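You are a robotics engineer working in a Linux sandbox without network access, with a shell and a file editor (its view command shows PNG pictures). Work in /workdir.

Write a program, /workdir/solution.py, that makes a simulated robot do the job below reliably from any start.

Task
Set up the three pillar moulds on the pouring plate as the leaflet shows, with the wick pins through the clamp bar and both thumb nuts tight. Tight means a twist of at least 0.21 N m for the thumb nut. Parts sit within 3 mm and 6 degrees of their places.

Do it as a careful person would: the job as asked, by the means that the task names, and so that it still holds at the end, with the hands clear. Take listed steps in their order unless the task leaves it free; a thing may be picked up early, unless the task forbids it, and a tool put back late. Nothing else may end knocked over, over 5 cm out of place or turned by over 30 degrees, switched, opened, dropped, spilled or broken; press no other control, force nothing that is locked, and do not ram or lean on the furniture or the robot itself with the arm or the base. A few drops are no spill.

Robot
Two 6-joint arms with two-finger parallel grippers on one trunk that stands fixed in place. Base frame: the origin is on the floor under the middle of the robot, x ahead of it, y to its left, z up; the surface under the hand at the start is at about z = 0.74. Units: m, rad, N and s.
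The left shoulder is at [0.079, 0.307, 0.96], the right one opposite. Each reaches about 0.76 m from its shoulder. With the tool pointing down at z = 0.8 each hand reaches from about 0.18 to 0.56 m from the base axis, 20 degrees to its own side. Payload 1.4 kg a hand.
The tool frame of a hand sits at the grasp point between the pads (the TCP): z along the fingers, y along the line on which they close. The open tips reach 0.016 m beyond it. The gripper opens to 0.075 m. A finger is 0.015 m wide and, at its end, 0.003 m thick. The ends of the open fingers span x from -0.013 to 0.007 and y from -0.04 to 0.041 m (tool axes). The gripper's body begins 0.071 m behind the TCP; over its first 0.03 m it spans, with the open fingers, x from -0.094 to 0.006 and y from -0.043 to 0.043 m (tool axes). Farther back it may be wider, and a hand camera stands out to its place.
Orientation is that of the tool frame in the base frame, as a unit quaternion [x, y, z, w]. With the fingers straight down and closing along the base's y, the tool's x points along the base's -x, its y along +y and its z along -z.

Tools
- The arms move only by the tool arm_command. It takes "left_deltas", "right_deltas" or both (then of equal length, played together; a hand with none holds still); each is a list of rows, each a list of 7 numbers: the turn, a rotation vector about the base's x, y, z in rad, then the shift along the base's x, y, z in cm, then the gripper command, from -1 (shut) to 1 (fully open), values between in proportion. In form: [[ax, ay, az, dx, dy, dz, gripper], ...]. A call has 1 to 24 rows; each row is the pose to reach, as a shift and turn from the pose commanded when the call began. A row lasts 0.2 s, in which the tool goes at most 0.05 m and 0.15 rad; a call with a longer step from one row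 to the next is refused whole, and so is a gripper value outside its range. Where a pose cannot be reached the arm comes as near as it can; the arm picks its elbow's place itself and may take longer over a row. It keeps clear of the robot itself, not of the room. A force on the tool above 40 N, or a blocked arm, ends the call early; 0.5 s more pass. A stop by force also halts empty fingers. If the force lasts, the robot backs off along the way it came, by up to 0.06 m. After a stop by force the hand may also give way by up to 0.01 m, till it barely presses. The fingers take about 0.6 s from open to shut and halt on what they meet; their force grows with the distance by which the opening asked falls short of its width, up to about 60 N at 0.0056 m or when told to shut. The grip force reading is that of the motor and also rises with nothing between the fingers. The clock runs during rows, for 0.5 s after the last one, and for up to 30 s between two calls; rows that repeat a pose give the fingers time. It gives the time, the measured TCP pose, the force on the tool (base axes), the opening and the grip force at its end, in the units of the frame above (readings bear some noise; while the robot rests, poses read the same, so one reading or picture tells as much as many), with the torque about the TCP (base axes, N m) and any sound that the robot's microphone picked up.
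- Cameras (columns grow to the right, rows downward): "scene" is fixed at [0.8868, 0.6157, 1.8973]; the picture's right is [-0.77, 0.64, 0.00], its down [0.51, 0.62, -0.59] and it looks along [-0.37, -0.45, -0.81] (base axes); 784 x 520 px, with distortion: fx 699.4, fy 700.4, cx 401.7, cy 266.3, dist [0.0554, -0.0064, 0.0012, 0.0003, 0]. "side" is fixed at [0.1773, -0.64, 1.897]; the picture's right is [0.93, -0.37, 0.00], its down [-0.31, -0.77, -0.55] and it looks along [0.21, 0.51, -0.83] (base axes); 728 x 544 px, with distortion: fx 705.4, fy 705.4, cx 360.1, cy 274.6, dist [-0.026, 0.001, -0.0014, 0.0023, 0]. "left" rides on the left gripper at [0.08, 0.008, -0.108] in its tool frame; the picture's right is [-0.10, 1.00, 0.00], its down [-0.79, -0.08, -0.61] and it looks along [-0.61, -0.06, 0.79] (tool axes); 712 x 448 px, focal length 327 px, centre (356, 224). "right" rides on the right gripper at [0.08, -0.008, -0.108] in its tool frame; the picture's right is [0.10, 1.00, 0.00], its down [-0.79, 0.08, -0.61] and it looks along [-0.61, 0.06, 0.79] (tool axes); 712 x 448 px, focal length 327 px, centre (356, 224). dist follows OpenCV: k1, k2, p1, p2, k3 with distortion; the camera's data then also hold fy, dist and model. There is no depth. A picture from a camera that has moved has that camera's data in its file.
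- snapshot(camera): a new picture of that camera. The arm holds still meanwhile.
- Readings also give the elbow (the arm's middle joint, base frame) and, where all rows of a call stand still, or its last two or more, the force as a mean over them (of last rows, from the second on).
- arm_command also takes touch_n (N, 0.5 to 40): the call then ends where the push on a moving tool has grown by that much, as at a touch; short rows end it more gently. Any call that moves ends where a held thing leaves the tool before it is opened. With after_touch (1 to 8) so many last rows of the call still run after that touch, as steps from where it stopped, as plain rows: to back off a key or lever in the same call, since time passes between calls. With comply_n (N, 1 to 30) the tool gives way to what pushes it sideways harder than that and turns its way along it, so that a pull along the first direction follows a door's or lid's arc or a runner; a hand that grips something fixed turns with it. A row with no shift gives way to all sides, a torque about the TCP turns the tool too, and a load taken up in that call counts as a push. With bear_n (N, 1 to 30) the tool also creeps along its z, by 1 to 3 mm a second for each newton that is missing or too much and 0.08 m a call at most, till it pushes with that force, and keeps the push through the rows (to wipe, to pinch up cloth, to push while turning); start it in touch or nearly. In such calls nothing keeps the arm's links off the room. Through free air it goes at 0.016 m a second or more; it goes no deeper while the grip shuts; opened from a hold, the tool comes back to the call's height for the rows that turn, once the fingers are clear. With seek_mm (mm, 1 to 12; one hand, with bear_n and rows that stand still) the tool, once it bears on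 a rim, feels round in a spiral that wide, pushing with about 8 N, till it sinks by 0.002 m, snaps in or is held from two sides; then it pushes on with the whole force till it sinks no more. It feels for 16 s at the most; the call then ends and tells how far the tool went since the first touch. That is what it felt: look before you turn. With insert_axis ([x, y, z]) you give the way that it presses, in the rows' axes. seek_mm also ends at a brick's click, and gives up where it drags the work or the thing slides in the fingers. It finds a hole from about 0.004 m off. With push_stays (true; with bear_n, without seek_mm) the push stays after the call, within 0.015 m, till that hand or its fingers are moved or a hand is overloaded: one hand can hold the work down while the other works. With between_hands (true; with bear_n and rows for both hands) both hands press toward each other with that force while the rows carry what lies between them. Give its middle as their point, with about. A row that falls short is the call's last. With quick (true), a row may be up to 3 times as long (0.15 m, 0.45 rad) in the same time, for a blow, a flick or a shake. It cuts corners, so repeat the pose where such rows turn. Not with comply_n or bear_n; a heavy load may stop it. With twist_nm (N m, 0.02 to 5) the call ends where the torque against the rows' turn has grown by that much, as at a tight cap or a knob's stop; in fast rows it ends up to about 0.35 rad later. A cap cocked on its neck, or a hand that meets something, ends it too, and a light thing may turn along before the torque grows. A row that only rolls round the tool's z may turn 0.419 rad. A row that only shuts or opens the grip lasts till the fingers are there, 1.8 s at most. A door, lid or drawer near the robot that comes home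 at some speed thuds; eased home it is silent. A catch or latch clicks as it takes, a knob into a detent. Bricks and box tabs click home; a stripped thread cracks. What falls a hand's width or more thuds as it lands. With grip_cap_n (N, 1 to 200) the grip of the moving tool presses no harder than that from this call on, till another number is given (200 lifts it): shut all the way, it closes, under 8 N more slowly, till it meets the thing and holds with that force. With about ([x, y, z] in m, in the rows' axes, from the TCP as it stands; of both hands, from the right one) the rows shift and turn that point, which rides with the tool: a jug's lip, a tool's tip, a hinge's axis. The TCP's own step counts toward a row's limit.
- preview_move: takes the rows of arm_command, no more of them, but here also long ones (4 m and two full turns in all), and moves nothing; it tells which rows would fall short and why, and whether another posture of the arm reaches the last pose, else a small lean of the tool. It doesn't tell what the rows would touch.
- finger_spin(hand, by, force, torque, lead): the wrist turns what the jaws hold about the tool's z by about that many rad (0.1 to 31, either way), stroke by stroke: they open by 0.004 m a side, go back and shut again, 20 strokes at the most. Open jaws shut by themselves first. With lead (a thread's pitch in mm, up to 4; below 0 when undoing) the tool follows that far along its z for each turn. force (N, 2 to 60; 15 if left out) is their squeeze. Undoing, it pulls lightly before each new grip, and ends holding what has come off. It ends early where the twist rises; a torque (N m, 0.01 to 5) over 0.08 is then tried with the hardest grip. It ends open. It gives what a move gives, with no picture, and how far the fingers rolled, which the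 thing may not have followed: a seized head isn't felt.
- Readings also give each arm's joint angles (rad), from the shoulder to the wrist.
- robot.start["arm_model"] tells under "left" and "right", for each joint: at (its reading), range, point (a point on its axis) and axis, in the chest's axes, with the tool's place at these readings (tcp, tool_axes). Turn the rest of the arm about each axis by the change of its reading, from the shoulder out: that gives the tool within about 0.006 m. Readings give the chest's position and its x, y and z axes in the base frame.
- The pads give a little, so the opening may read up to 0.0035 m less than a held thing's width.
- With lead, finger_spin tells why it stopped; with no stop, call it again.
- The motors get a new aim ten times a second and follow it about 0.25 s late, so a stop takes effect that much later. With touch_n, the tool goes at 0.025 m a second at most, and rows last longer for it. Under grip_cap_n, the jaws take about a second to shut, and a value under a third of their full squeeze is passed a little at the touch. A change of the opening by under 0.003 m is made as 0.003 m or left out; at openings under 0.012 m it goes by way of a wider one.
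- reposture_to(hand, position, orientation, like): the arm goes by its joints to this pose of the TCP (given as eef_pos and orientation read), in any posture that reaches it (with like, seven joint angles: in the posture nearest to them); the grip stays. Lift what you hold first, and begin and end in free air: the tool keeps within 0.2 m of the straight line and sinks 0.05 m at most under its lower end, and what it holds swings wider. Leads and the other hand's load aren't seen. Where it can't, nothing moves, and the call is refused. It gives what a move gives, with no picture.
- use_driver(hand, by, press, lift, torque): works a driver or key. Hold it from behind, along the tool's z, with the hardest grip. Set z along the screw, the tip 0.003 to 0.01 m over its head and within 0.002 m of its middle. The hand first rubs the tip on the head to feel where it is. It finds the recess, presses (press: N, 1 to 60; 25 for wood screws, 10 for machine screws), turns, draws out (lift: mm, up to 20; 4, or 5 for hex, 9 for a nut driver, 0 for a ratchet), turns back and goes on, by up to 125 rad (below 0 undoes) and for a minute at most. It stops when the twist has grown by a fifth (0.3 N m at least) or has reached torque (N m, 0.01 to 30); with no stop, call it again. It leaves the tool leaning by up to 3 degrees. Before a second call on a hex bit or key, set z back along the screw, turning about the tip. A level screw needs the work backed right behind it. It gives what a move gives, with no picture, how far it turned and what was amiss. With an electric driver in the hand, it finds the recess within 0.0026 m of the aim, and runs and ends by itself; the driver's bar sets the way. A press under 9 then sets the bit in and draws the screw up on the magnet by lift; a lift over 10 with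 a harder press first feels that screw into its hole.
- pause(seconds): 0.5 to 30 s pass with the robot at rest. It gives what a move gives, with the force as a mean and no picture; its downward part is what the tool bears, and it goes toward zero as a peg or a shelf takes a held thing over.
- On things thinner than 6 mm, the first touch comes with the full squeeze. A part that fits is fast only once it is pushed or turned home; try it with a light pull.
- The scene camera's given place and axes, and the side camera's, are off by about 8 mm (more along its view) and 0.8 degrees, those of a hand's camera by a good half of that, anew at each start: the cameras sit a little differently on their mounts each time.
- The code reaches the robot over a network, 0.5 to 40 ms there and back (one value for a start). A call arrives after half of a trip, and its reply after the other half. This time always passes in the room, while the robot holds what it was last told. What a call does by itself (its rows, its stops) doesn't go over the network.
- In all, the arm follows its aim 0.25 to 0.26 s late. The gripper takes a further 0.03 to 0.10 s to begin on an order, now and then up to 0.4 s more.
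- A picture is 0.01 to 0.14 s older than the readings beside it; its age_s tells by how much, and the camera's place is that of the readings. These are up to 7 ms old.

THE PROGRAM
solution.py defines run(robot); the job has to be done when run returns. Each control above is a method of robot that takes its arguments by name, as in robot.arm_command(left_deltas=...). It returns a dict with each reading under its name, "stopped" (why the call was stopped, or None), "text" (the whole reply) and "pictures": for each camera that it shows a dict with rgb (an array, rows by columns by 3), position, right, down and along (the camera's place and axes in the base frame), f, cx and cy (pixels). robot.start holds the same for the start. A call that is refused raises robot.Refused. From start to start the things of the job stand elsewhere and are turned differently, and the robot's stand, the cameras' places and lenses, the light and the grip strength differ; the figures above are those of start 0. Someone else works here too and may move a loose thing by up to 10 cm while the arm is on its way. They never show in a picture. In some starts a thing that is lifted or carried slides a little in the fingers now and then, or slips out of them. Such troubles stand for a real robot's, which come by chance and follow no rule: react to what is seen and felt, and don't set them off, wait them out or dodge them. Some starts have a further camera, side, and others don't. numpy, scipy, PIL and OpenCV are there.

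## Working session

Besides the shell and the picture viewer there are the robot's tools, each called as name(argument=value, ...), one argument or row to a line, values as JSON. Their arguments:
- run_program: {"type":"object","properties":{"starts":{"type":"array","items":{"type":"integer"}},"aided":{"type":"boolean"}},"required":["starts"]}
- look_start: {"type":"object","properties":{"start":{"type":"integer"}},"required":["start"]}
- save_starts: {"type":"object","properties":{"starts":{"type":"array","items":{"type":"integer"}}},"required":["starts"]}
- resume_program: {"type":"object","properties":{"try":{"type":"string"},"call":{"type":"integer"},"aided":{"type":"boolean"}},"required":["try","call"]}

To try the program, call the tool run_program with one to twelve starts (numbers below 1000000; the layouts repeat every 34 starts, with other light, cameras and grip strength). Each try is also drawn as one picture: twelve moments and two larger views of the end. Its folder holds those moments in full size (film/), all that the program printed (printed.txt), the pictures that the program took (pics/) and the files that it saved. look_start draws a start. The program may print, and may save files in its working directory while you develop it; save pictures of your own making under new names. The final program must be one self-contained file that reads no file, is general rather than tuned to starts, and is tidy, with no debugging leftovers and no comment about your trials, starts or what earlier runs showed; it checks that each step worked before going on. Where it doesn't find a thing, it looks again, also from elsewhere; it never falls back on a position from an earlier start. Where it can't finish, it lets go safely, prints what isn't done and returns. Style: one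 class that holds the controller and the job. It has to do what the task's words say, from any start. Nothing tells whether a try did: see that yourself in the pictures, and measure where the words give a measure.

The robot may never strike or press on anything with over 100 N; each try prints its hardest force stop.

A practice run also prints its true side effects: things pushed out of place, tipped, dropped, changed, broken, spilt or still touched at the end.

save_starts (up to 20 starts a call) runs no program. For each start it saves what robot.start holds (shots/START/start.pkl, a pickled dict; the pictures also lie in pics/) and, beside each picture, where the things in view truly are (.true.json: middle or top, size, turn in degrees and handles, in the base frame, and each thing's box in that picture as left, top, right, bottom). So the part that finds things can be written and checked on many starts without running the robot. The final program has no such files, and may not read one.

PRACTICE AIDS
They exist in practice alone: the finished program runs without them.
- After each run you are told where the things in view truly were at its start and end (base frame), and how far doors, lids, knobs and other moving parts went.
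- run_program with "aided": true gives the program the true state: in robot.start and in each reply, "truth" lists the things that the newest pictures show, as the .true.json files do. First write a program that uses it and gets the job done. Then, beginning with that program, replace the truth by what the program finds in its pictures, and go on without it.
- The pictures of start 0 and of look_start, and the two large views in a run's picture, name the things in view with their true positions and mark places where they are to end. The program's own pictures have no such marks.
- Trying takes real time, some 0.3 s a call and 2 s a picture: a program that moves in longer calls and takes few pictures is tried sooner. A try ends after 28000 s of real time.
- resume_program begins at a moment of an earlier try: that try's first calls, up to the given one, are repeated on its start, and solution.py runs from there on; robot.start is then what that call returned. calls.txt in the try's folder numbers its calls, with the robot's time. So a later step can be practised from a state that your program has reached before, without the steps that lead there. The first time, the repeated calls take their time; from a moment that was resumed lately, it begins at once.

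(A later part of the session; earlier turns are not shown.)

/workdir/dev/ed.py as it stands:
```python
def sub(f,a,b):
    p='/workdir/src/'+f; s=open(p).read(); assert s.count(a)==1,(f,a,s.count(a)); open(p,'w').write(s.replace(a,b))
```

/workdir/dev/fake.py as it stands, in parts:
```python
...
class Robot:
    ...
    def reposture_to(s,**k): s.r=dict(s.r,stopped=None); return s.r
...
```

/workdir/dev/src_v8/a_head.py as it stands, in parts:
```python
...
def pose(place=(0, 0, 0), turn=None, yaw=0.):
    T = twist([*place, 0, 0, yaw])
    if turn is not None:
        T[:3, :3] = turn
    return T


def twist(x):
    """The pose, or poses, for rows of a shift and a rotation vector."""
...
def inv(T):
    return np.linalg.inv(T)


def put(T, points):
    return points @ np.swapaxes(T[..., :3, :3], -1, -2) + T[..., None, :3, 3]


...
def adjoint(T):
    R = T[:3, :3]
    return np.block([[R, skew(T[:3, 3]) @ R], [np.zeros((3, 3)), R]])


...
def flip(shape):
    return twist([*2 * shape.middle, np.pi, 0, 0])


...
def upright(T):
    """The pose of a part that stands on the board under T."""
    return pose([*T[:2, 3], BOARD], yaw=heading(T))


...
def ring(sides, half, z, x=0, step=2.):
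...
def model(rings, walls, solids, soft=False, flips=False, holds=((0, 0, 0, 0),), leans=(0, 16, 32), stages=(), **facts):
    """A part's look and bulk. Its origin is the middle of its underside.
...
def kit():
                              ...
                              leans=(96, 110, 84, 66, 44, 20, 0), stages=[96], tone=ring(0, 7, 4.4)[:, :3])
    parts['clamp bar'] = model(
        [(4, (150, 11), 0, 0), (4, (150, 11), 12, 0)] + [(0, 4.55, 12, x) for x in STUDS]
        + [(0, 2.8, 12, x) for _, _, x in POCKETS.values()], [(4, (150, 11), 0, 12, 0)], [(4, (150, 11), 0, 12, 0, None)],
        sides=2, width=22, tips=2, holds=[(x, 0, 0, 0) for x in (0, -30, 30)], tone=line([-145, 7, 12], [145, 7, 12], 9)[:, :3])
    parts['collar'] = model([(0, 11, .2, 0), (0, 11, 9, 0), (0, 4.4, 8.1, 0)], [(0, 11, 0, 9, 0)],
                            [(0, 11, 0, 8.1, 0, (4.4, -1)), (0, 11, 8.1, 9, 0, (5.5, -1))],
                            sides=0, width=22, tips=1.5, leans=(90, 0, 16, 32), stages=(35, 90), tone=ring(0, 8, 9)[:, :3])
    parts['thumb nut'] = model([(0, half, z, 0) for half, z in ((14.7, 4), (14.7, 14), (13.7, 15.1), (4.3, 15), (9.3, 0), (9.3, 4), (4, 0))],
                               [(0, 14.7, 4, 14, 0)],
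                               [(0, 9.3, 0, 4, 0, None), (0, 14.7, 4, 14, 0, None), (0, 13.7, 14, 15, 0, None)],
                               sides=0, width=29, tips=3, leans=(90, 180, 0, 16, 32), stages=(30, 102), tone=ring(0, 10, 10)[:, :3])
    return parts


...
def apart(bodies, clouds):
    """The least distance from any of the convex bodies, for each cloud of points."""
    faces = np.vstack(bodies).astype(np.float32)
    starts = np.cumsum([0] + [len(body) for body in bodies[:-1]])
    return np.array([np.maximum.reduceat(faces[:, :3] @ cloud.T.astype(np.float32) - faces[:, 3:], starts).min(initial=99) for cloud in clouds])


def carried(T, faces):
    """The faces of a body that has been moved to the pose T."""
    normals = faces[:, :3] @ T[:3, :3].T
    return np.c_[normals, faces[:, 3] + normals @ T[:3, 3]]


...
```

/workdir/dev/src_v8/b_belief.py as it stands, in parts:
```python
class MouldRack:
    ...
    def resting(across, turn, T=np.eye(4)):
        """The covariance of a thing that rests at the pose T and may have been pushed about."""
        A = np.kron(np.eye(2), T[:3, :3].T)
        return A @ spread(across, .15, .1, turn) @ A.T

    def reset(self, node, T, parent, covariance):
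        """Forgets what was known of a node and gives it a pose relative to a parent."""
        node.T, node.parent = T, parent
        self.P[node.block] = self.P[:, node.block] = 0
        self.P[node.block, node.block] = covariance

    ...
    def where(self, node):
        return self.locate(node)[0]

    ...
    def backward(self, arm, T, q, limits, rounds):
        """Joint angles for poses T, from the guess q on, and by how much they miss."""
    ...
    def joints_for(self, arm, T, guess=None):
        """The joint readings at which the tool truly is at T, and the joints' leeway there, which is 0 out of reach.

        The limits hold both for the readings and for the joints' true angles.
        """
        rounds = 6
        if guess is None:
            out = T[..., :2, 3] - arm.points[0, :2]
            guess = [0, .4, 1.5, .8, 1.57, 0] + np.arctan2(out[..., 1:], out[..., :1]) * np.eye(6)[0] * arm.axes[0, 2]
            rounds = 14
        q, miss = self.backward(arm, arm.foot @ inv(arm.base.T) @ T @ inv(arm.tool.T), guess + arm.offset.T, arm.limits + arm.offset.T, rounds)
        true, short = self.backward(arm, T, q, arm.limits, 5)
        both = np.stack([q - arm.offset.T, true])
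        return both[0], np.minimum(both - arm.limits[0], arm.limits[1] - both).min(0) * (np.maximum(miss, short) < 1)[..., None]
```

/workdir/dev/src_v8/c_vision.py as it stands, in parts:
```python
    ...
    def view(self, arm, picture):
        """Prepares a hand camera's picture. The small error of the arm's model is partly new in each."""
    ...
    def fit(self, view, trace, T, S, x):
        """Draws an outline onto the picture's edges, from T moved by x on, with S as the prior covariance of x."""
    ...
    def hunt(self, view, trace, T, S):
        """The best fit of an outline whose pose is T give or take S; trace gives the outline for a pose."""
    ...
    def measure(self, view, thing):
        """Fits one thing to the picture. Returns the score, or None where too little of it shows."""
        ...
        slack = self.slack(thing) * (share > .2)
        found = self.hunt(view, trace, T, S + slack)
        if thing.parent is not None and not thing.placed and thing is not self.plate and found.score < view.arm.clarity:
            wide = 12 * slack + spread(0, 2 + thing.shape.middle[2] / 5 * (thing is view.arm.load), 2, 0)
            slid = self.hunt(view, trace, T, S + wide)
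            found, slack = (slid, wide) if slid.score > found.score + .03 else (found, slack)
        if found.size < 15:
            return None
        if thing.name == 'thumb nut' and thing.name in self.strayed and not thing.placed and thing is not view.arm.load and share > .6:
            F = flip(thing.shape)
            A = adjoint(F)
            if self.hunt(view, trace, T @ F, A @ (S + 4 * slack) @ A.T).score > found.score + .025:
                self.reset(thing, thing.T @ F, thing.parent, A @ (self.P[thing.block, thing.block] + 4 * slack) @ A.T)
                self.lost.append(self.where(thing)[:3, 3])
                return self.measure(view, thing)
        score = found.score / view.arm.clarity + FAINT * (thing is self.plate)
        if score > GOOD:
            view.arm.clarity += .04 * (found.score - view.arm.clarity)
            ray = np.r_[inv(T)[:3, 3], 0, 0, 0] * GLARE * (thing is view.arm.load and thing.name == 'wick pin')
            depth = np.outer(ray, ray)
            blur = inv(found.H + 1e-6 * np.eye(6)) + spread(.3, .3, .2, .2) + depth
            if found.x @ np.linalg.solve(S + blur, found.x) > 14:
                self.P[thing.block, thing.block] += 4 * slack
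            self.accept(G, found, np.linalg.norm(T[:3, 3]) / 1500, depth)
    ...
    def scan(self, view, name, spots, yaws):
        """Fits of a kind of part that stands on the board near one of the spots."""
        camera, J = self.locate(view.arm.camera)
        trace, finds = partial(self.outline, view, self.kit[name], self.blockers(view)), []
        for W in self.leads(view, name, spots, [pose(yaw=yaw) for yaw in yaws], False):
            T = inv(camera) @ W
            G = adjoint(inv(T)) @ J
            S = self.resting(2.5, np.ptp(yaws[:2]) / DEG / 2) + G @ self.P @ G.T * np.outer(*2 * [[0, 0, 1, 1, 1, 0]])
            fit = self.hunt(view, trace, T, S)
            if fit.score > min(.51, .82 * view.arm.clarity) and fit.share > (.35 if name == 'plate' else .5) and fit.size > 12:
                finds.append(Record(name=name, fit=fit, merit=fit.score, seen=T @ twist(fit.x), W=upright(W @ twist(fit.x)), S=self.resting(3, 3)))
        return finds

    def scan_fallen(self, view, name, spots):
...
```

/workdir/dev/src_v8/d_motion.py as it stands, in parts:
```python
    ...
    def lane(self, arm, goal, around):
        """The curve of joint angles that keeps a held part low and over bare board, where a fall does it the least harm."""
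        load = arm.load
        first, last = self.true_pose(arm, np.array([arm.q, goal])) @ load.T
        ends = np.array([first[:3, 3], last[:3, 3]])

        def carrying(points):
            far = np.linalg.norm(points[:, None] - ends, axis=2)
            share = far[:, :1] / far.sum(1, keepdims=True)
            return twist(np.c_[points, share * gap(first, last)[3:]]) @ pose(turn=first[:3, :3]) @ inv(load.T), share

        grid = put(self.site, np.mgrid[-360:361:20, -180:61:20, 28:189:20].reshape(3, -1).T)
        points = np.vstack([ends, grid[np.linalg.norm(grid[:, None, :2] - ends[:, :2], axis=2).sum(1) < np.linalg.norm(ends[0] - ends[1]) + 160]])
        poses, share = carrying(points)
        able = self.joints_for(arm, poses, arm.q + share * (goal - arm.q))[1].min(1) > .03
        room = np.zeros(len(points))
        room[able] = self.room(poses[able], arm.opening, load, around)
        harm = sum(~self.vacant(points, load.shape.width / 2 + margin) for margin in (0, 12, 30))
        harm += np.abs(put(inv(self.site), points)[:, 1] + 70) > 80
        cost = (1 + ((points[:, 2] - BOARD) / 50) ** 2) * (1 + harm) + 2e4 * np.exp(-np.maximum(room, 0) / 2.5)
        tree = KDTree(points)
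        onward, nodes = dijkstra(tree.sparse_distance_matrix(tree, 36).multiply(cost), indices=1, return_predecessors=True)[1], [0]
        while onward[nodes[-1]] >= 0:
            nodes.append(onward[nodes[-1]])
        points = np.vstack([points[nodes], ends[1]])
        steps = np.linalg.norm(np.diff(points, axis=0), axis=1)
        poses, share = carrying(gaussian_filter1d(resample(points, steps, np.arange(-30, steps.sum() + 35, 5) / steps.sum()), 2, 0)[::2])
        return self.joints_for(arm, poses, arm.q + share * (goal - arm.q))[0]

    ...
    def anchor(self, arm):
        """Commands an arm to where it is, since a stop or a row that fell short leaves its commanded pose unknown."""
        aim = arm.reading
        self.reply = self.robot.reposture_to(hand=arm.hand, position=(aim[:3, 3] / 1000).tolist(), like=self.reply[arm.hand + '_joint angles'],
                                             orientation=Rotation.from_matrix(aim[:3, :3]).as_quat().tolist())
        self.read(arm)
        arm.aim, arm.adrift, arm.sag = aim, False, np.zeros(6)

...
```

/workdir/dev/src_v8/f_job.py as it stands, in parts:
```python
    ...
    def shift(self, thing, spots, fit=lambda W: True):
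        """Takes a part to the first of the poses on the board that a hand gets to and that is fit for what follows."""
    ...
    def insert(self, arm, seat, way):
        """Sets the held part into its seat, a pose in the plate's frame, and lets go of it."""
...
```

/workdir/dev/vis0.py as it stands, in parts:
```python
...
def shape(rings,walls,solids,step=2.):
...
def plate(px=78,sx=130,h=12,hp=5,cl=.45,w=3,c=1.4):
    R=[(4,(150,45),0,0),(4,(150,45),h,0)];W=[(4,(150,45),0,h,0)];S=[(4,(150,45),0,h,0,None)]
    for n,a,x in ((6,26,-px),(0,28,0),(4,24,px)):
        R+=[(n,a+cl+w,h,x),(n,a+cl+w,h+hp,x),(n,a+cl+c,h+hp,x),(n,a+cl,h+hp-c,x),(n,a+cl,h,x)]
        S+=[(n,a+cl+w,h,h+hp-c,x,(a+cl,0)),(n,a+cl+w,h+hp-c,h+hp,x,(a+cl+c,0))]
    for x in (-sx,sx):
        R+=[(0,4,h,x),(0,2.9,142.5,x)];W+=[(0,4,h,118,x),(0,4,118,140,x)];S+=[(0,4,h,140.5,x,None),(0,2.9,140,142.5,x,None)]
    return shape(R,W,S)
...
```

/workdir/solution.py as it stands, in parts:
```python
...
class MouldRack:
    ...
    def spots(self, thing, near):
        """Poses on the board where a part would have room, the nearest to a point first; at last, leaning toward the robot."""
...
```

```bash
cd /workdir; cat src/f_job.py; cat dev/mk.sh
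```

```text
    # ---- Handling ----

    def sight(self, arm, thing):
        """Takes a picture that has to show a thing."""
        self.look(arm)
        if not seen(thing) and not thing.placed:
            self.forget(thing)
        require(seen(thing), f'the {thing.name} is not where it was')

    def approach(self, thing, plan):
        """Brings an open hand to its hold on a part, with two looks on the way."""
        arm, shape = plan.arm, thing.shape

        def target(back):
            return self.where(thing) @ plan.turn @ plan.link @ pose([0, 0, -back])

        require(plan.cost < np.inf, f'the {thing.name} is out of reach')
        arm.grip = min(shape.width + 30, OPEN)
        require(self.reach(arm, target(BACK)), f'the way to the {thing.name} is blocked')
        self.sight(arm, thing)
        require(not self.lost, 'something has been moved')
        arm.grip = plan.opening
        self.glide(arm, target(16))
        self.sight(arm, thing)
        require(not self.lost, 'something has been moved')
        require(self.settle(arm, target(0), PAD[None], .7), f'the hand does not get round the {thing.name}')

    def grasp(self, thing, plan):
        """Grips a part and lifts it."""
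        arm, shape = plan.arm, thing.shape
        self.approach(thing, plan)
        self.jaws(arm, 0, grip_cap_n=10 if shape.soft else 200 if shape.radius > 100 else 40)
        if not (.6 * shape.width if shape.soft else max(shape.width - 4.5, .5)) < arm.opening < shape.width + 2.5:
            self.jaws(arm, plan.opening)
            self.back_off(arm)
            self.forget(thing)
            raise RuntimeError(f'the grip on the {thing.name} failed')
        ideal = inv(plan.link)
        off = gap(ideal, inv(self.where(arm.tool)) @ self.where(thing) @ plan.turn) * [1, 0, 1, 0, 1, 0]
        self.reset(thing, moved(ideal, off), arm.tool, 0)
        self.P[thing.block, thing.block] = self.slack(thing) / 2
        arm.load, arm.held = thing, arm.opening
        self.lift(arm)

    def lift(self, arm):
        """Raises the held part clear of the board or of all that stands on the plate, and lets go where it is stuck."""
        thing, rise = arm.load, 20
        W, T = self.where(thing), self.where(arm.tool)
        if not self.vacant(W[None, :3, 3], 0)[0]:
            way = SEATS[thing.name.split()[-1]]
            rise = np.clip(BOARD + way.height + way.over - W[2, 3], 5, 120)
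        for height in sorted({min(rise, 20), rise}):
            goal = shifted(T, [0, 0, height])
            if self.glide(arm, goal, pace=8, free=False) and gap(self.where(arm.tool), goal)[2] > 13:
                self.release(arm, inv(self.where(self.plate)) @ self.where(thing), self.plate, spread(2, 3, 2, 2))
                raise RuntimeError(f'the {thing.name} is stuck')

    def release(self, arm, T, parent, covariance):
        """Lets go of the held part, which then lies at T in the parent's frame, backs away and looks at it."""
        self.drive(arm, [arm.q], free=False)
        thing, arm.load = arm.load, None
        thing.shape = self.kit[thing.name]
        self.reset(thing, T, parent, covariance)
        self.jaws(arm, thing.shape.width + 6)
        self.back_off(arm)
        self.sight(arm, thing)

    def back_off(self, arm):
        return any(self.glide(arm, self.where(arm.tool) @ pose([0, 0, -back]), pace=12) for back in (BACK, 50, 30, 15))

    def put_down(self, arm, W):
        """Sets the held part on the board at the pose W."""
        thing = arm.load
        turn = self.setting(arm, W, 20)
        require(turn is not None and self.reach(arm, shifted(W @ turn @ inv(thing.T), [0, 0, 20])),
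                f'the {thing.name} cannot be put down')
        self.look(arm)
        T = W @ turn @ inv(thing.T)
        self.glide(arm, T, pace=4, free=False)
        self.press(arm, T, thing.T[:3, 3], 4)
        W = moved(toppled(thing.shape, W) @ turn, gap(W @ turn, self.where(thing)) * [1, 1, 0, 0, 0, 1])
        self.release(arm, W, None, self.resting(4, 4, W))

    def shift(self, thing, spots, fit=lambda W: True):
        """Takes a part to the first of the poses on the board that a hand gets to and that is fit for what follows."""
        grips = self.grips(thing, self.where(thing), ANY_TILT, 9)[:24]
        for W in spots if grips else ():
            plan = self.plan(thing, grips, W, 20, 8)
            if plan.cost < np.inf and fit(toppled(thing.shape, W)):
                self.grasp(thing, plan)
                return self.put_down(plan.arm, W)
        raise RuntimeError(f'the {thing.name} is out of reach')

    def lay_aside(self, keep=None):
        """Puts down what the hands hold, unless it has the name keep."""
        for arm in self.arms.values():
            thing = arm.load
            if thing is not None and thing.name != keep:
                W = next((W for W in self.spots(thing, self.where(thing)[:3, 3]) if self.setting(arm, W, 20) is not None), None)
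                require(W is not None, f'there is no room to put the {thing.name} down')
                self.put_down(arm, W)

    def fetch(self, name, seat, over):
        """Picks up a part with a hand that also gets to its seat, by way of other places on the board if need be."""
        def plan_from(W):
            return self.plan(thing, self.grips(thing, W), self.where(self.plate) @ seat, over)

        def helps(W):
            return plan_from(W).cost < np.inf if W[2, 2] > .9 else self.grips(thing, W, -TILTS[4:6])

        for _ in range(4):
            for thing in self.loose(name):
                plan = plan_from(self.where(thing))
                if plan.cost < np.inf:
                    self.grasp(thing, plan)
                    return plan.arm
            self.shift(thing, self.spots(thing, (self.where(self.plate) @ seat)[:3, 3]), helps)
        raise RuntimeError(f'the {name} is out of reach')

    def short_of(self, thing, seat):
        """The shift and turn by which a part is off its seat on the plate."""
        return gap(self.where(self.plate) @ seat, self.where(thing))

    def insert(self, arm, seat, way):
        """Sets the held part into its seat, a pose in the plate's frame, and lets go of it."""
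        thing = arm.load
        turn = self.setting(arm, self.where(self.plate) @ seat, way.over)
        if turn is None:
            self.lay_aside()
            raise RuntimeError(f'the {thing.name} has to be taken anew')
        seat = seat @ turn

        def target(height, aside=0):
            """The tool's pose with the part at a height over its seat; after each miss a little to another side."""
            side = min(thing.tries, 1) * np.array([np.cos(2.4 * thing.tries), np.sin(2.4 * thing.tries)])
            return self.where(self.plate) @ pose([0, aside, 0]) @ seat @ pose([*side, height]) @ inv(thing.T)

        def sight_rack():
            aligned = self.look(arm).aligned
            rack = [t for t in self.things if (t.placed or t is self.plate) and t.score is not None]
            self.plate.astray = not aligned or bool(rack) and not any(map(seen, rack))
            require(not self.plate.astray, 'the plate is not where it was')

        def goes_home():
            for catch in way.catches:
                if way.feel:
                    self.press(arm, target(catch), thing.T[:3, 3], 1.5, way.feel * DEG)
                self.glide(arm, target(max(catch - 11, -1)), pace=3, free=False)
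                self.P[self.plate.block, self.plate.block] += spread(.3, 0, 0, .1)
                if catch > 12 and self.short_of(thing, seat)[2] > catch - 5.5:
                    return False
            if catch > 12:
                self.glide(arm, target(-1), pace=3, free=False)
            if way.force:
                self.press(arm, target(-1), thing.T[:3, 3], way.force, way.rock * (2.5 if thing.shape.sides else 8) * DEG)
            self.look(arm)
            return self.short_of(thing, seat)[2] < way.short

        entry = way.catches[0]
        require(self.reach(arm, target(way.over, way.aside)), 'the way to the plate is blocked')
        sight_rack()
        if thing.shape.flips:
            self.shaken = not self.mishaps and any(pin.score is not None and not seen(pin) for pin in self.bare_pins())
            require(not self.shaken, 'a wick pin does not show')
            for height, aside in ((way.over, way.aside), (way.over, 0), (entry + 14, 0)):
                require(self.glide(arm, target(height, aside)), f'the {thing.name} does not get over its wick pin')
            sight_rack()
        for _ in range(3):
            self.glide(arm, target(entry + 5), pace=5)
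            sight_rack()
            self.settle(arm, target(entry + 2.5), put(thing.T, thing.shape.feet), .6)
            if goes_home():
                break
            thing.tries += 1
            self.lift(arm)
        else:
            self.shaken = True
            self.lay_aside()
            raise RuntimeError(f'the {thing.name} does not go home')
        above = pose([0, 0, max(self.short_of(thing, seat)[2] - 1.5, 0)])
        self.release(arm, seat @ above, self.plate, spread(.7, 1.2, 1.5, 1.5))
        off = self.short_of(thing, seat)
        require(np.linalg.norm(off[:2]) < 3.2 and -3.5 < off[2] < way.short + 1 and np.linalg.norm(off[3:5]) < way.lean * DEG,
                f'the {thing.name} does not sit in its place')
        return thing

    # ---- The nuts ----

    def twist_felt(self, arm, nut):
        """The torque with which the hand at rest turns a nut clockwise."""
        lever = (self.where(arm.tool) - self.where(nut))[:3, 3] / 1000
        return self.reply[arm.hand + '_wrist_torque'][2] + np.cross(lever, self.reply[arm.hand + '_ft_force'])[2]

    def around(self, nut, swing, yaws):
        """The tool's poses on a nut at some headings."""
        return np.array([pose(self.where(nut)[:3, 3] - [0, 0, .5], yaw=yaw) @ swing.link for yaw in yaws])

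    def stroke(self, nut, swing, torque):
        """Turns the gripped nut through one swing, once it is snug in small steps. Returns whether it took the torque."""
        arm, yaw, step = swing.arm, swing.yaws[0], FINE
        for _ in range(60):
            turn = min(step if nut.snug else np.pi, yaw - swing.yaws[-1])
            if turn < DEG:
                break
            yaws = np.linspace(yaw, yaw - turn, 2 + int(turn / STEP - .01))[1:]
            through = self.drive(arm, self.joints_for(arm, self.around(nut, swing, yaws), arm.q)[0], free=False,
                                 **({'twist_nm': SNUG} if turn > FINE else {}))
            require(arm.opening > nut.shape.width - 4, 'the thumb nut slipped out of the grip')
            felt, low = self.twist_felt(arm, nut), nut.T[2, 3] < CLAMPED + 2
            yaw = yaws[-1] if through else yaw + gap(self.around(nut, swing, [yaw])[0], self.where(arm.tool))[5]
            nut.snug |= low and (felt > SNUG or not through)
            if low and felt > torque:
                return True
            step = FINE if felt > .12 or not through else min(2 * step, 4 * STEP)
        return False

    def screw(self, nut, torque, height=-np.inf):
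        """Turns a nut down, stroke by stroke, till it takes the torque or is at the height."""
        swing = self.swing(self.where(nut)[:3, 3])
        require(swing.value > -np.inf, 'a thumb nut is out of reach')
        arm = swing.arm
        arm.grip = nut.shape.width + 12
        require(self.reach(arm, self.around(nut, swing, swing.yaws)[0] @ pose([0, 0, -30])), 'the way to a thumb nut is blocked')
        for _ in range(45):
            self.P[nut.block, nut.block] += spread(0, .6, 0, 0)
            self.sight(arm, nut)
            if nut.T[2, 3] < height:
                break
            require(self.settle(arm, self.around(nut, swing, swing.yaws)[0], PAD[None], 1.2), 'the hand does not get round a thumb nut')
            self.jaws(arm, 0, grip_cap_n=200 if nut.snug else 40)
            try:
                done = self.stroke(nut, swing, torque)
            finally:
                self.jaws(arm, nut.shape.width + 11)
            if done:
                break
            self.drive(arm, self.joints_for(arm, self.around(nut, swing, swing.yaws[-3::-2]), arm.q)[0], quick=True)
        else:
            raise RuntimeError('a thumb nut does not come tight')
        self.back_off(arm)
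        self.sight(arm, nut)

    # ---- The job ----

    def survey(self):
        for arm in self.arms.values():
            arm.mounted = arm.mounted or self.see_fingers(self.view(arm, self.robot.start['pictures'][arm.hand]))
        self.plate = self.plate or self.find_plate()
        self.site = self.where(self.plate)
        self.find(put(self.site, LANE)[0], fallen=False)

    def pull(self, arm, link, W):
        """Pulls the hooked plate to the pose W, harder each time, with a force square to the fingers so that they stay down."""
        toward = -W[:3, 1]
        goal = shifted(W @ link, 8 * toward)
        try:
            for force in np.arange(6, 20, 1.5):
                self.glide(arm, goal, pace=4, free=False, wrench=np.r_[force * goal[:3, 0], 0, 0, 0])
                if gap(self.where(arm.tool), goal)[:3] @ toward < 5:
                    break
        finally:
            self.reset(self.plate, shifted(W, gap(goal, self.where(arm.tool))[:3] * [1, 1, 0]), None, self.resting(10, 5))
            self.plate.astray = True
        self.drive(arm, [arm.q], free=False)

    def draw_plate(self):
        """Draws the plate nearer by its rear edge, where it stands too far off for setting the bar on."""
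        self.lay_aside()
        bar, way = self.loose('clamp bar')[0], SEATS['bar']

        def cost(pull):
            W = self.where(self.plate) @ pose([0, 5 - pull, 0])
            return self.plan(bar, self.grips(bar, W @ pose([0, -115, 0])), W @ pose([0, 0, way.height]), way.over).cost + pull / 40

        if cost(0) < np.inf:
            return
        W = self.where(self.plate) @ pose([0, -min(range(12, 73, 4), key=cost), 0])
        for thing in self.things:
            if thing is not self.plate and apart([carried(W, self.plate.shape.bodies[0][0])], [put(self.where(thing), thing.shape.cloud)]) < 15:
                self.shift(thing, [W @ pose([0, -115, 0])] if thing is bar else self.spots(thing, self.site[:3, 3] - 150 * self.site[:3, 1]))
        plan = self.plan(self.plate, self.grips(self.plate, self.where(self.plate)), W, 0)
        self.approach(self.plate, plan)
        self.pull(plan.arm, plan.link, W)
        self.withdraw()
        self.catch_up()
        require(cost(5) < np.inf, 'the plate stands too far off')

    def depth(self, thing):
        """How far back on the board a thing lies. Those in front are taken first, so that the others can be carried low."""
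        return -np.inf if thing.parent is not None else (inv(self.site) @ self.where(thing))[1, 3]

    def loose(self, name):
        """The parts of a kind that are not yet in place; where there are none, it searches for them."""
        if name in self.missing() and all(t.placed for t in self.things if t.name == name):
            self.find(put(self.site, LANE)[0])
        things = sorted((t for t in self.things if t.name == name and not t.placed), key=self.depth)
        require(things, f'no {name} is to be seen')
        return things

    def mount(self, name, x, what):
        """Puts a part in its place, at x along the plate."""
        way = SEATS[name.split()[-1]]
        under = [t for t in self.things if t.placed and t.shape.soft and abs(t.T[0, 3] - x) < 5]
        seat = under[0].T @ pose([0, 0, 12]) if way.height == 24 else pose([x, 0, way.height])
        self.lay_aside(keep=name)
        arm = next((arm for arm in self.arms.values() if arm.load is not None), None) or self.fetch(name, seat, way.over)
        thing = self.insert(arm, seat, way)
        height = thing.T[2, 3] if name == 'thumb nut' else seat[2, 3]
        self.reset(thing, pose([*seat[:2, 3], height], yaw=heading(thing.T)), self.plate, spread(.2, .05, .05, .5))
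        thing.placed = what

    def tighten(self, x, *limits):
        self.screw(min((t for t in self.things if t.name == 'thumb nut'), key=lambda t: abs(t.T[0, 3] - x)), *limits)

    def steps(self):
        """The steps that are left, in the leaflet's order: what each achieves, and the step."""
        def first(name):
            return min((self.depth(t) for t in self.things if t.name == name), default=0)

        mounts = [(part.format(form), POCKETS[form][2], f'{part.format(form)} at the {form} pocket')
                  for part in ('{} seal', 'wick pin', '{} tube') for form in sorted(POCKETS, key=lambda form: first(part.format(form)))]
        mounts.append(('clamp bar', 0, 'clamp bar on'))
        mounts += [(part, x, f'{part} on the {side} stud') for part in ('collar', 'thumb nut') for side, x in zip(HANDS, STUDS)]
        left, right = STUDS
        steps = [('parts found', self.survey), ('plate within reach', self.draw_plate),
                 *((what, partial(self.mount, name, x, what)) for name, x, what in mounts),
                 ('left nut run down', partial(self.tighten, left, SNUG, CLAMPED + 1.1)),
                 ('right nut run down', partial(self.tighten, right, SNUG)),
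                 ('left nut tight', partial(self.tighten, left, TIGHT)),
                 ('right nut tight', partial(self.tighten, right, TIGHT)),
                 ('left nut checked', partial(self.tighten, left, TIGHT))]
        return [(what, step) for what, step in steps if what not in self.done]

    def advance(self):
        what, step = self.steps()[0]
        step()
        self.done.add(what)

    def withdraw(self):
        """Takes the hands straight away from whatever they are near."""
        for arm in self.arms.values():
            if self.room([self.where(arm.tool)], arm.opening, arm.load, self.surroundings(arm.load))[0] < 15:
                self.back_off(arm) if arm.load is None else self.lift(arm)

    def bare_pins(self):
        """The wick pins that are set and have no tube round them yet."""
        placed = [t for t in self.things if t.placed]
        return [pin for pin in placed if pin.name == 'wick pin'
                and not any(t.shape.flips and abs(t.T[0, 3] - pin.T[0, 3]) < 5 for t in placed)]

    def check_pins(self):
        """Looks whether a wick pin has been knocked out, and has it set again."""
        for pin in self.bare_pins():
            point = self.where(pin)[:3, 3]
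            if not any(self.peer(point, turns) and (pin.score or 0) > SURE for turns in ((-.3, 0, .3), (-1, -.6), (.6, 1))):
                self.done.discard(pin.placed)
                self.forget(pin)

    def catch_up(self):
        """Finds again what has left its place."""
        if self.plate is not None and self.plate.astray:
            self.find_plate_again()
        while self.lost or self.shaken:
            if self.lost:
                near, self.lost = self.lost[-1], []
                self.find(near)
            else:
                self.check_pins()
                self.shaken = False

    def attempt(self, step):
        """Does a step, and after a mishap does it again from a fresh look. Returns the last mishap if it stays undone."""
        trouble = None
        for self.mishaps in range(7):
            try:
                if trouble:
                    self.withdraw()
                self.catch_up()
                return step()
            except (RuntimeError, self.robot.Refused) as error:
                trouble = error
        return trouble

    def let_go(self):
        self.withdraw()
        self.lay_aside()
        for arm in self.arms.values():
            require(self.park(arm), 'an arm cannot get clear')

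    def run(self):
        trouble = None
        while self.steps() and not trouble:
            trouble = self.attempt(self.advance)
        if trouble:
            print(f'Stopped, as {trouble}. Not done:', '; '.join(what for what, _ in self.steps()))
        trouble = self.attempt(self.let_go)
        if trouble:
            print(f'The hands are not clear, as {trouble}.')


def run(robot):
    MouldRack(robot).run()
#!/bin/bash
# usage: mk.sh experiment-file
cd /workdir; cat src/[a-y]_*.py src/z_dev.py $1 > solution.py; python3 -c "import ast;ast.parse(open('/workdir/solution.py').read())"
```

```bash
cd /workdir; cp -r src dev/src_v8; awk 'length>140 {print FILENAME": "FNR": "length}' src/[a-y]_*.py; cat dev/fake.py | head -120
```

```text
src/a_head.py: 263: 141
src/a_head.py: 306: 144
src/b_belief.py: 153: 143
src/c_vision.py: 296: 147
src/d_motion.py: 119: 146
src/d_motion.py: 169: 143
src/f_job.py: 280: 144
src/f_job.py: 281: 141
"""Offline smoke test: perfect kinematics, no pictures."""
import sys,json,glob; sys.path.insert(0,'/workdir/dev')
from t2 import layout
exec(''.join(open(f).read() for f in sorted(glob.glob('/workdir/src/[a-z]_*.py'))))
import collections,inspect
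names=collections.Counter(l.split('def ')[1].split('(')[0] for f in sorted(glob.glob('/workdir/src/[b-y]_*.py')) for l in open(f) if l.startswith('    def '))
assert max(names.values())==1,names.most_common(2)
FRICTION*=0; STIFFNESS=STIFFNESS*1e9
class Robot:
    class Refused(Exception): pass
    def __init__(s,start): s.start=start; s.r={k:v for k,v in start.items() if k!='pictures'}; s.r['stopped']=None; s.n=0; s.low=99
    def reposture_to(s,**k): s.r=dict(s.r,stopped=None); return s.r
    def arm_command(s,left_deltas=None,right_deltas=None,**o):
        m=s.m; hand='left' if left_deltas else 'right'; arm=m.arms[hand]; rows=np.array(left_deltas or right_deltas)
        assert len(rows)<=24 and np.abs(rows[:,6]).max()<=1
        P=np.array([moved(arm.aim,np.r_[10*r[3:6],r[:3]]) for r in rows]); st=gap(np.r_[[arm.aim],P[:-1]],P); k=3 if o.get('quick') else 1
        assert np.linalg.norm(st[:,:3],axis=1).max()<=50*k and np.linalg.norm(st[:,3:],axis=1).max()<=.15*k
        q=arm.q
        for T in P: q,miss=m.backward(arm,T,q,arm.limits,8)
        r=s.r=dict(s.r); T=m.forward(arm,q)[0]
        r[hand+'_eef_pos']=T[:3,3]/1000; r[hand+'_orientation']=Rotation.from_matrix(T[:3,:3]).as_quat(); j=np.zeros(7); j[JOINTS]=q; r[hand+'_joint angles']=j
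        w=(rows[-1,6]+1)/2*OPEN; r[hand+'_wrist_torque']=[0,0,0]; r[hand+'_ft_force']=[0,0,0]
        r[hand+'_finger_force']=5
        if w<1:
            p=put(T,PAD[None])[0]; t=arm.load or m.aimed; w=t.shape.width-.5
            if t.placed and t.name=='thumb nut':
                t.T[2,3]+=gap(arm.reading,T)[5]*1.25/2/np.pi; r[hand+'_wrist_torque']=[0,0,max(0,(130.2-t.T[2,3])*2)]
                if 'twist_nm' in o and t.T[2,3]<130.1: t.T[2,3]=130.1; r['stopped']='the torque grew'
                else: r['stopped']=None
        else: r['stopped']=None
        r[hand+'_width']=w/1000; r['time_s']=round(r['time_s']+.2*len(rows)+.5,1); s.n+=1
        return r
class Fake(Base):
    def look(s,arm):
        for t in s.things: t.score=1.
        return Record(aligned=True)
    def survey(s): pass
    def screw(s,nut,*a): s.aimed=nut; super().screw(nut,*a)
    def approach(s,t,p):
        s.aimed=t
        s.log.append(f"{t.name[0]}{t.name.split()[-1][0]}{p.arm.hand[0].upper()}{np.arctan2(p.link[0,2],-p.link[2,2])/DEG:.0f}" if p.cost<np.inf else 'INF'); super().approach(t,p)
    def swing(s,p):
        w=super().swing(p); s.log.append(f"~{w.arm.hand[0].upper()}{np.arccos(-w.link[2,2])/DEG:.0f}/{np.ptp(w.yaws)/DEG:.0f}"); return w
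    def attempt(s,step):
        def logged():
            try: return step()
            except RuntimeError as e: s.log.append(f'<<{e}>>'); raise
        return super().attempt(logged)
def world(k,cls=Fake):
    s0=pickle.load(open(f'/workdir/shots/{k}/start.pkl','rb'))
    tr=sum((json.load(open(f))['things'] for f in glob.glob(f'/workdir/shots/{k}/pics/*.true.json')),[])
    r=Robot(s0); m=r.m=cls(r); m.log=[]
    for n,T in layout(tr):
        if n=='board': continue
        if n=='clamp bar':
            b=[t for t in tr if t['name']==n]
            if b: T=pose([*(1000*np.array(b[0]['centre'][:2])),751],yaw=b[0]['yaw']*DEG)
        t=m.add_thing(NM(n),T,m.resting(30,20))
    m.plate=m.things[0]; m.site=m.where(m.plate)
    return m
if __name__=='__main__':
  for k in [int(a) for a in sys.argv[1:]] or range(34):
    m=world(k); t0=time.time(); m.run()
    print(k,m.site[:2,3].round(),'pull',round(np.linalg.norm((m.site-m.where(m.plate))[:2,3])),'calls',m.robot.n,'t',m.reply['time_s'],'cpu',round(time.time()-t0),' '.join(m.log),flush=True)
```

```bash
cd /workdir; cat > /tmp/e.py <<'EOF'
import sys; sys.path.insert(0,'/workdir/dev')
from ed import sub
sub('c_vision.py', """        if thing.name == 'thumb nut' and thing.name in self.strayed and not thing.placed and thing is not view.arm.load and share > .6:
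            F = flip(thing.shape)
            A = adjoint(F)
            if self.hunt(view, trace, T @ F, A @ (S + 4 * slack) @ A.T).score > found.score + .025:
                self.reset(thing, thing.T @ F, thing.parent, A @ (self.P[thing.block, thing.block] + 4 * slack) @ A.T)
                self.lost.append(self.where(thing)[:3, 3])
                return self.measure(view, thing)
""", """        if thing.name == 'thumb nut' and thing.name in self.strayed and not thing.placed and thing is not view.arm.load and share > .6:
            F = flip(thing.shape)       # a fallen nut looks much the same either way up
            A = adjoint(F)
            if self.hunt(view, trace, T @ F, A @ (S + 4 * slack) @ A.T).score > found.score + .025:
                self.reset(thing, thing.T @ F, thing.parent, A @ (self.P[thing.block, thing.block] + 4 * slack) @ A.T)
                self.lost.append(self.where(thing)[:3, 3])
                return self.measure(view, thing)
""")
sub('a_head.py', """    parts['thumb nut'] = model([(0, half, z, 0) for half, z in ((14.7, 4), (14.7, 14), (13.7, 15.1), (4.3, 15), (9.3, 0), (9.3, 4), (4, 0))],
                               [(0, 14.7, 4, 14, 0)],
                               [(0, 9.3, 0, 4, 0, None), (0, 14.7, 4, 14, 0, None), (0, 13.7, 14, 15, 0, None)],
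                               sides=0, width=29, tips=3, leans=(90, 180, 0, 16, 32), stages=(30, 102), tone=ring(0, 10, 10)[:, :3])
""", """    parts['thumb nut'] = model(
        [(0, half, z, 0) for half, z in ((14.7, 4), (14.7, 14), (13.7, 15.1), (4.3, 15), (9.3, 0), (9.3, 4), (4, 0))],
        [(0, 14.7, 4, 14, 0)], [(0, 9.3, 0, 4, 0, None), (0, 14.7, 4, 14, 0, None), (0, 13.7, 14, 15, 0, None)],
        sides=0, width=29, tips=3, leans=(90, 180, 0, 16, 32), stages=(30, 102), tone=ring(0, 10, 10)[:, :3])
""")
sub('a_head.py', """    return np.array([np.maximum.reduceat(faces[:, :3] @ cloud.T.astype(np.float32) - faces[:, 3:], starts).min(initial=99) for cloud in clouds])
""", """    return np.array([np.maximum.reduceat(faces[:, :3] @ cloud.T.astype(np.float32) - faces[:, 3:], starts).min(initial=99)
                     for cloud in clouds])
""")
sub('b_belief.py', """        q, miss = self.backward(arm, arm.foot @ inv(arm.base.T) @ T @ inv(arm.tool.T), guess + arm.offset.T, arm.limits + arm.offset.T, rounds)
""", """        ideal = arm.foot @ inv(arm.base.T) @ T @ inv(arm.tool.T)
        q, miss = self.backward(arm, ideal, guess + arm.offset.T, arm.limits + arm.offset.T, rounds)
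""")
sub('c_vision.py', """                finds.append(Record(name=name, fit=fit, merit=fit.score, seen=T @ twist(fit.x), W=upright(W @ twist(fit.x)), S=self.resting(3, 3)))
""", """                finds.append(Record(name=name, fit=fit, merit=fit.score, seen=T @ twist(fit.x),
                                    W=upright(W @ twist(fit.x)), S=self.resting(3, 3)))
""")
sub('d_motion.py', """        points = np.vstack([ends, grid[np.linalg.norm(grid[:, None, :2] - ends[:, :2], axis=2).sum(1) < np.linalg.norm(ends[0] - ends[1]) + 160]])
""", """        detour = np.linalg.norm(grid[:, None, :2] - ends[:, :2], axis=2).sum(1) - np.linalg.norm(ends[0] - ends[1])
        points = np.vstack([ends, grid[detour < 160]])
""")
sub('d_motion.py', """        self.reply = self.robot.reposture_to(hand=arm.hand, position=(aim[:3, 3] / 1000).tolist(), like=self.reply[arm.hand + '_joint angles'],
                                             orientation=Rotation.from_matrix(aim[:3, :3]).as_quat().tolist())
""", """        self.reply = self.robot.reposture_to(hand=arm.hand, position=(aim[:3, 3] / 1000).tolist(),
                                             orientation=Rotation.from_matrix(aim[:3, :3]).as_quat().tolist(),
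                                             like=self.reply[arm.hand + '_joint angles'])
""")
sub('f_job.py', """        for thing in self.things:
            if thing is not self.plate and apart([carried(W, self.plate.shape.bodies[0][0])], [put(self.where(thing), thing.shape.cloud)]) < 15:
                self.shift(thing, [W @ pose([0, -115, 0])] if thing is bar else self.spots(thing, self.site[:3, 3] - 150 * self.site[:3, 1]))
""", """        slab, front = carried(W, self.plate.shape.bodies[0][0]), self.site[:3, 3] - 150 * self.site[:3, 1]
        for thing in self.things:
            if thing is not self.plate and apart([slab], [put(self.where(thing), thing.shape.cloud)]) < 15:
                self.shift(thing, [W @ pose([0, -115, 0])] if thing is bar else self.spots(thing, front))
""")
EOF
python3 /tmp/e.py; cat src/[a-y]_*.py > solution.py; python3 -m pyflakes solution.py 2>&1 | head; (OMP_NUM_THREADS=1 python3 dev/fake.py 1 7 > /tmp/f1.txt 2>&1 &) ; OMP_NUM_THREADS=1 python3 dev/fake.py 14 22; sleep 5; cat /tmp/f1.txt; wc solution.py
```

```text
python3.13: No module named pyflakes
14 [563.  41.] pull 40 calls 352 t 697.0 cpu 42 ppL0 rsL20 hsL50 ssL30 wpL10 wpL20 wpL30 htL40 stR30 rtR40 cbL30 ccL50 ccR20 tnR50 tnR20 ~L20/120 ~R30/120 ~L20/120 ~R30/120 ~L20/120
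22 [458. 139.] pull 0 calls 336 t 671.4 cpu 33 rsL0 hsL0 ssL10 wpL0 wpL0 wpL20 htL10 stL20 rtL30 cbL0 ccL20 ccR20 tnL30 tnR20 ~L0/150 ~L20/120 ~L0/150 ~L20/120 ~L0/150
1 [558. 180.] pull 60 calls 342 t 674.8 cpu 39 ppL0 rsL0 hsL0 ssL20 wpL0 wpL10 wpL30 htL10 stL30 rtL40 cbL0 ccL20 ccL30 tnL40 tnR30 ~L10/150 ~L30/120 ~L10/150 ~L30/120 ~L10/150
7 [458.  67.] pull 0 calls 337 t 710.5 cpu 34 rsL0 hsL0 ssL10 wpL0 wpL10 wpL20 htL20 stR30 rtR30 cbL10 ccL30 ccR10 tnL50 tnR20 ~L0/150 ~R10/150 ~L0/150 ~R10/150 ~L0/150
 1621 11487 89098 solution.py
```

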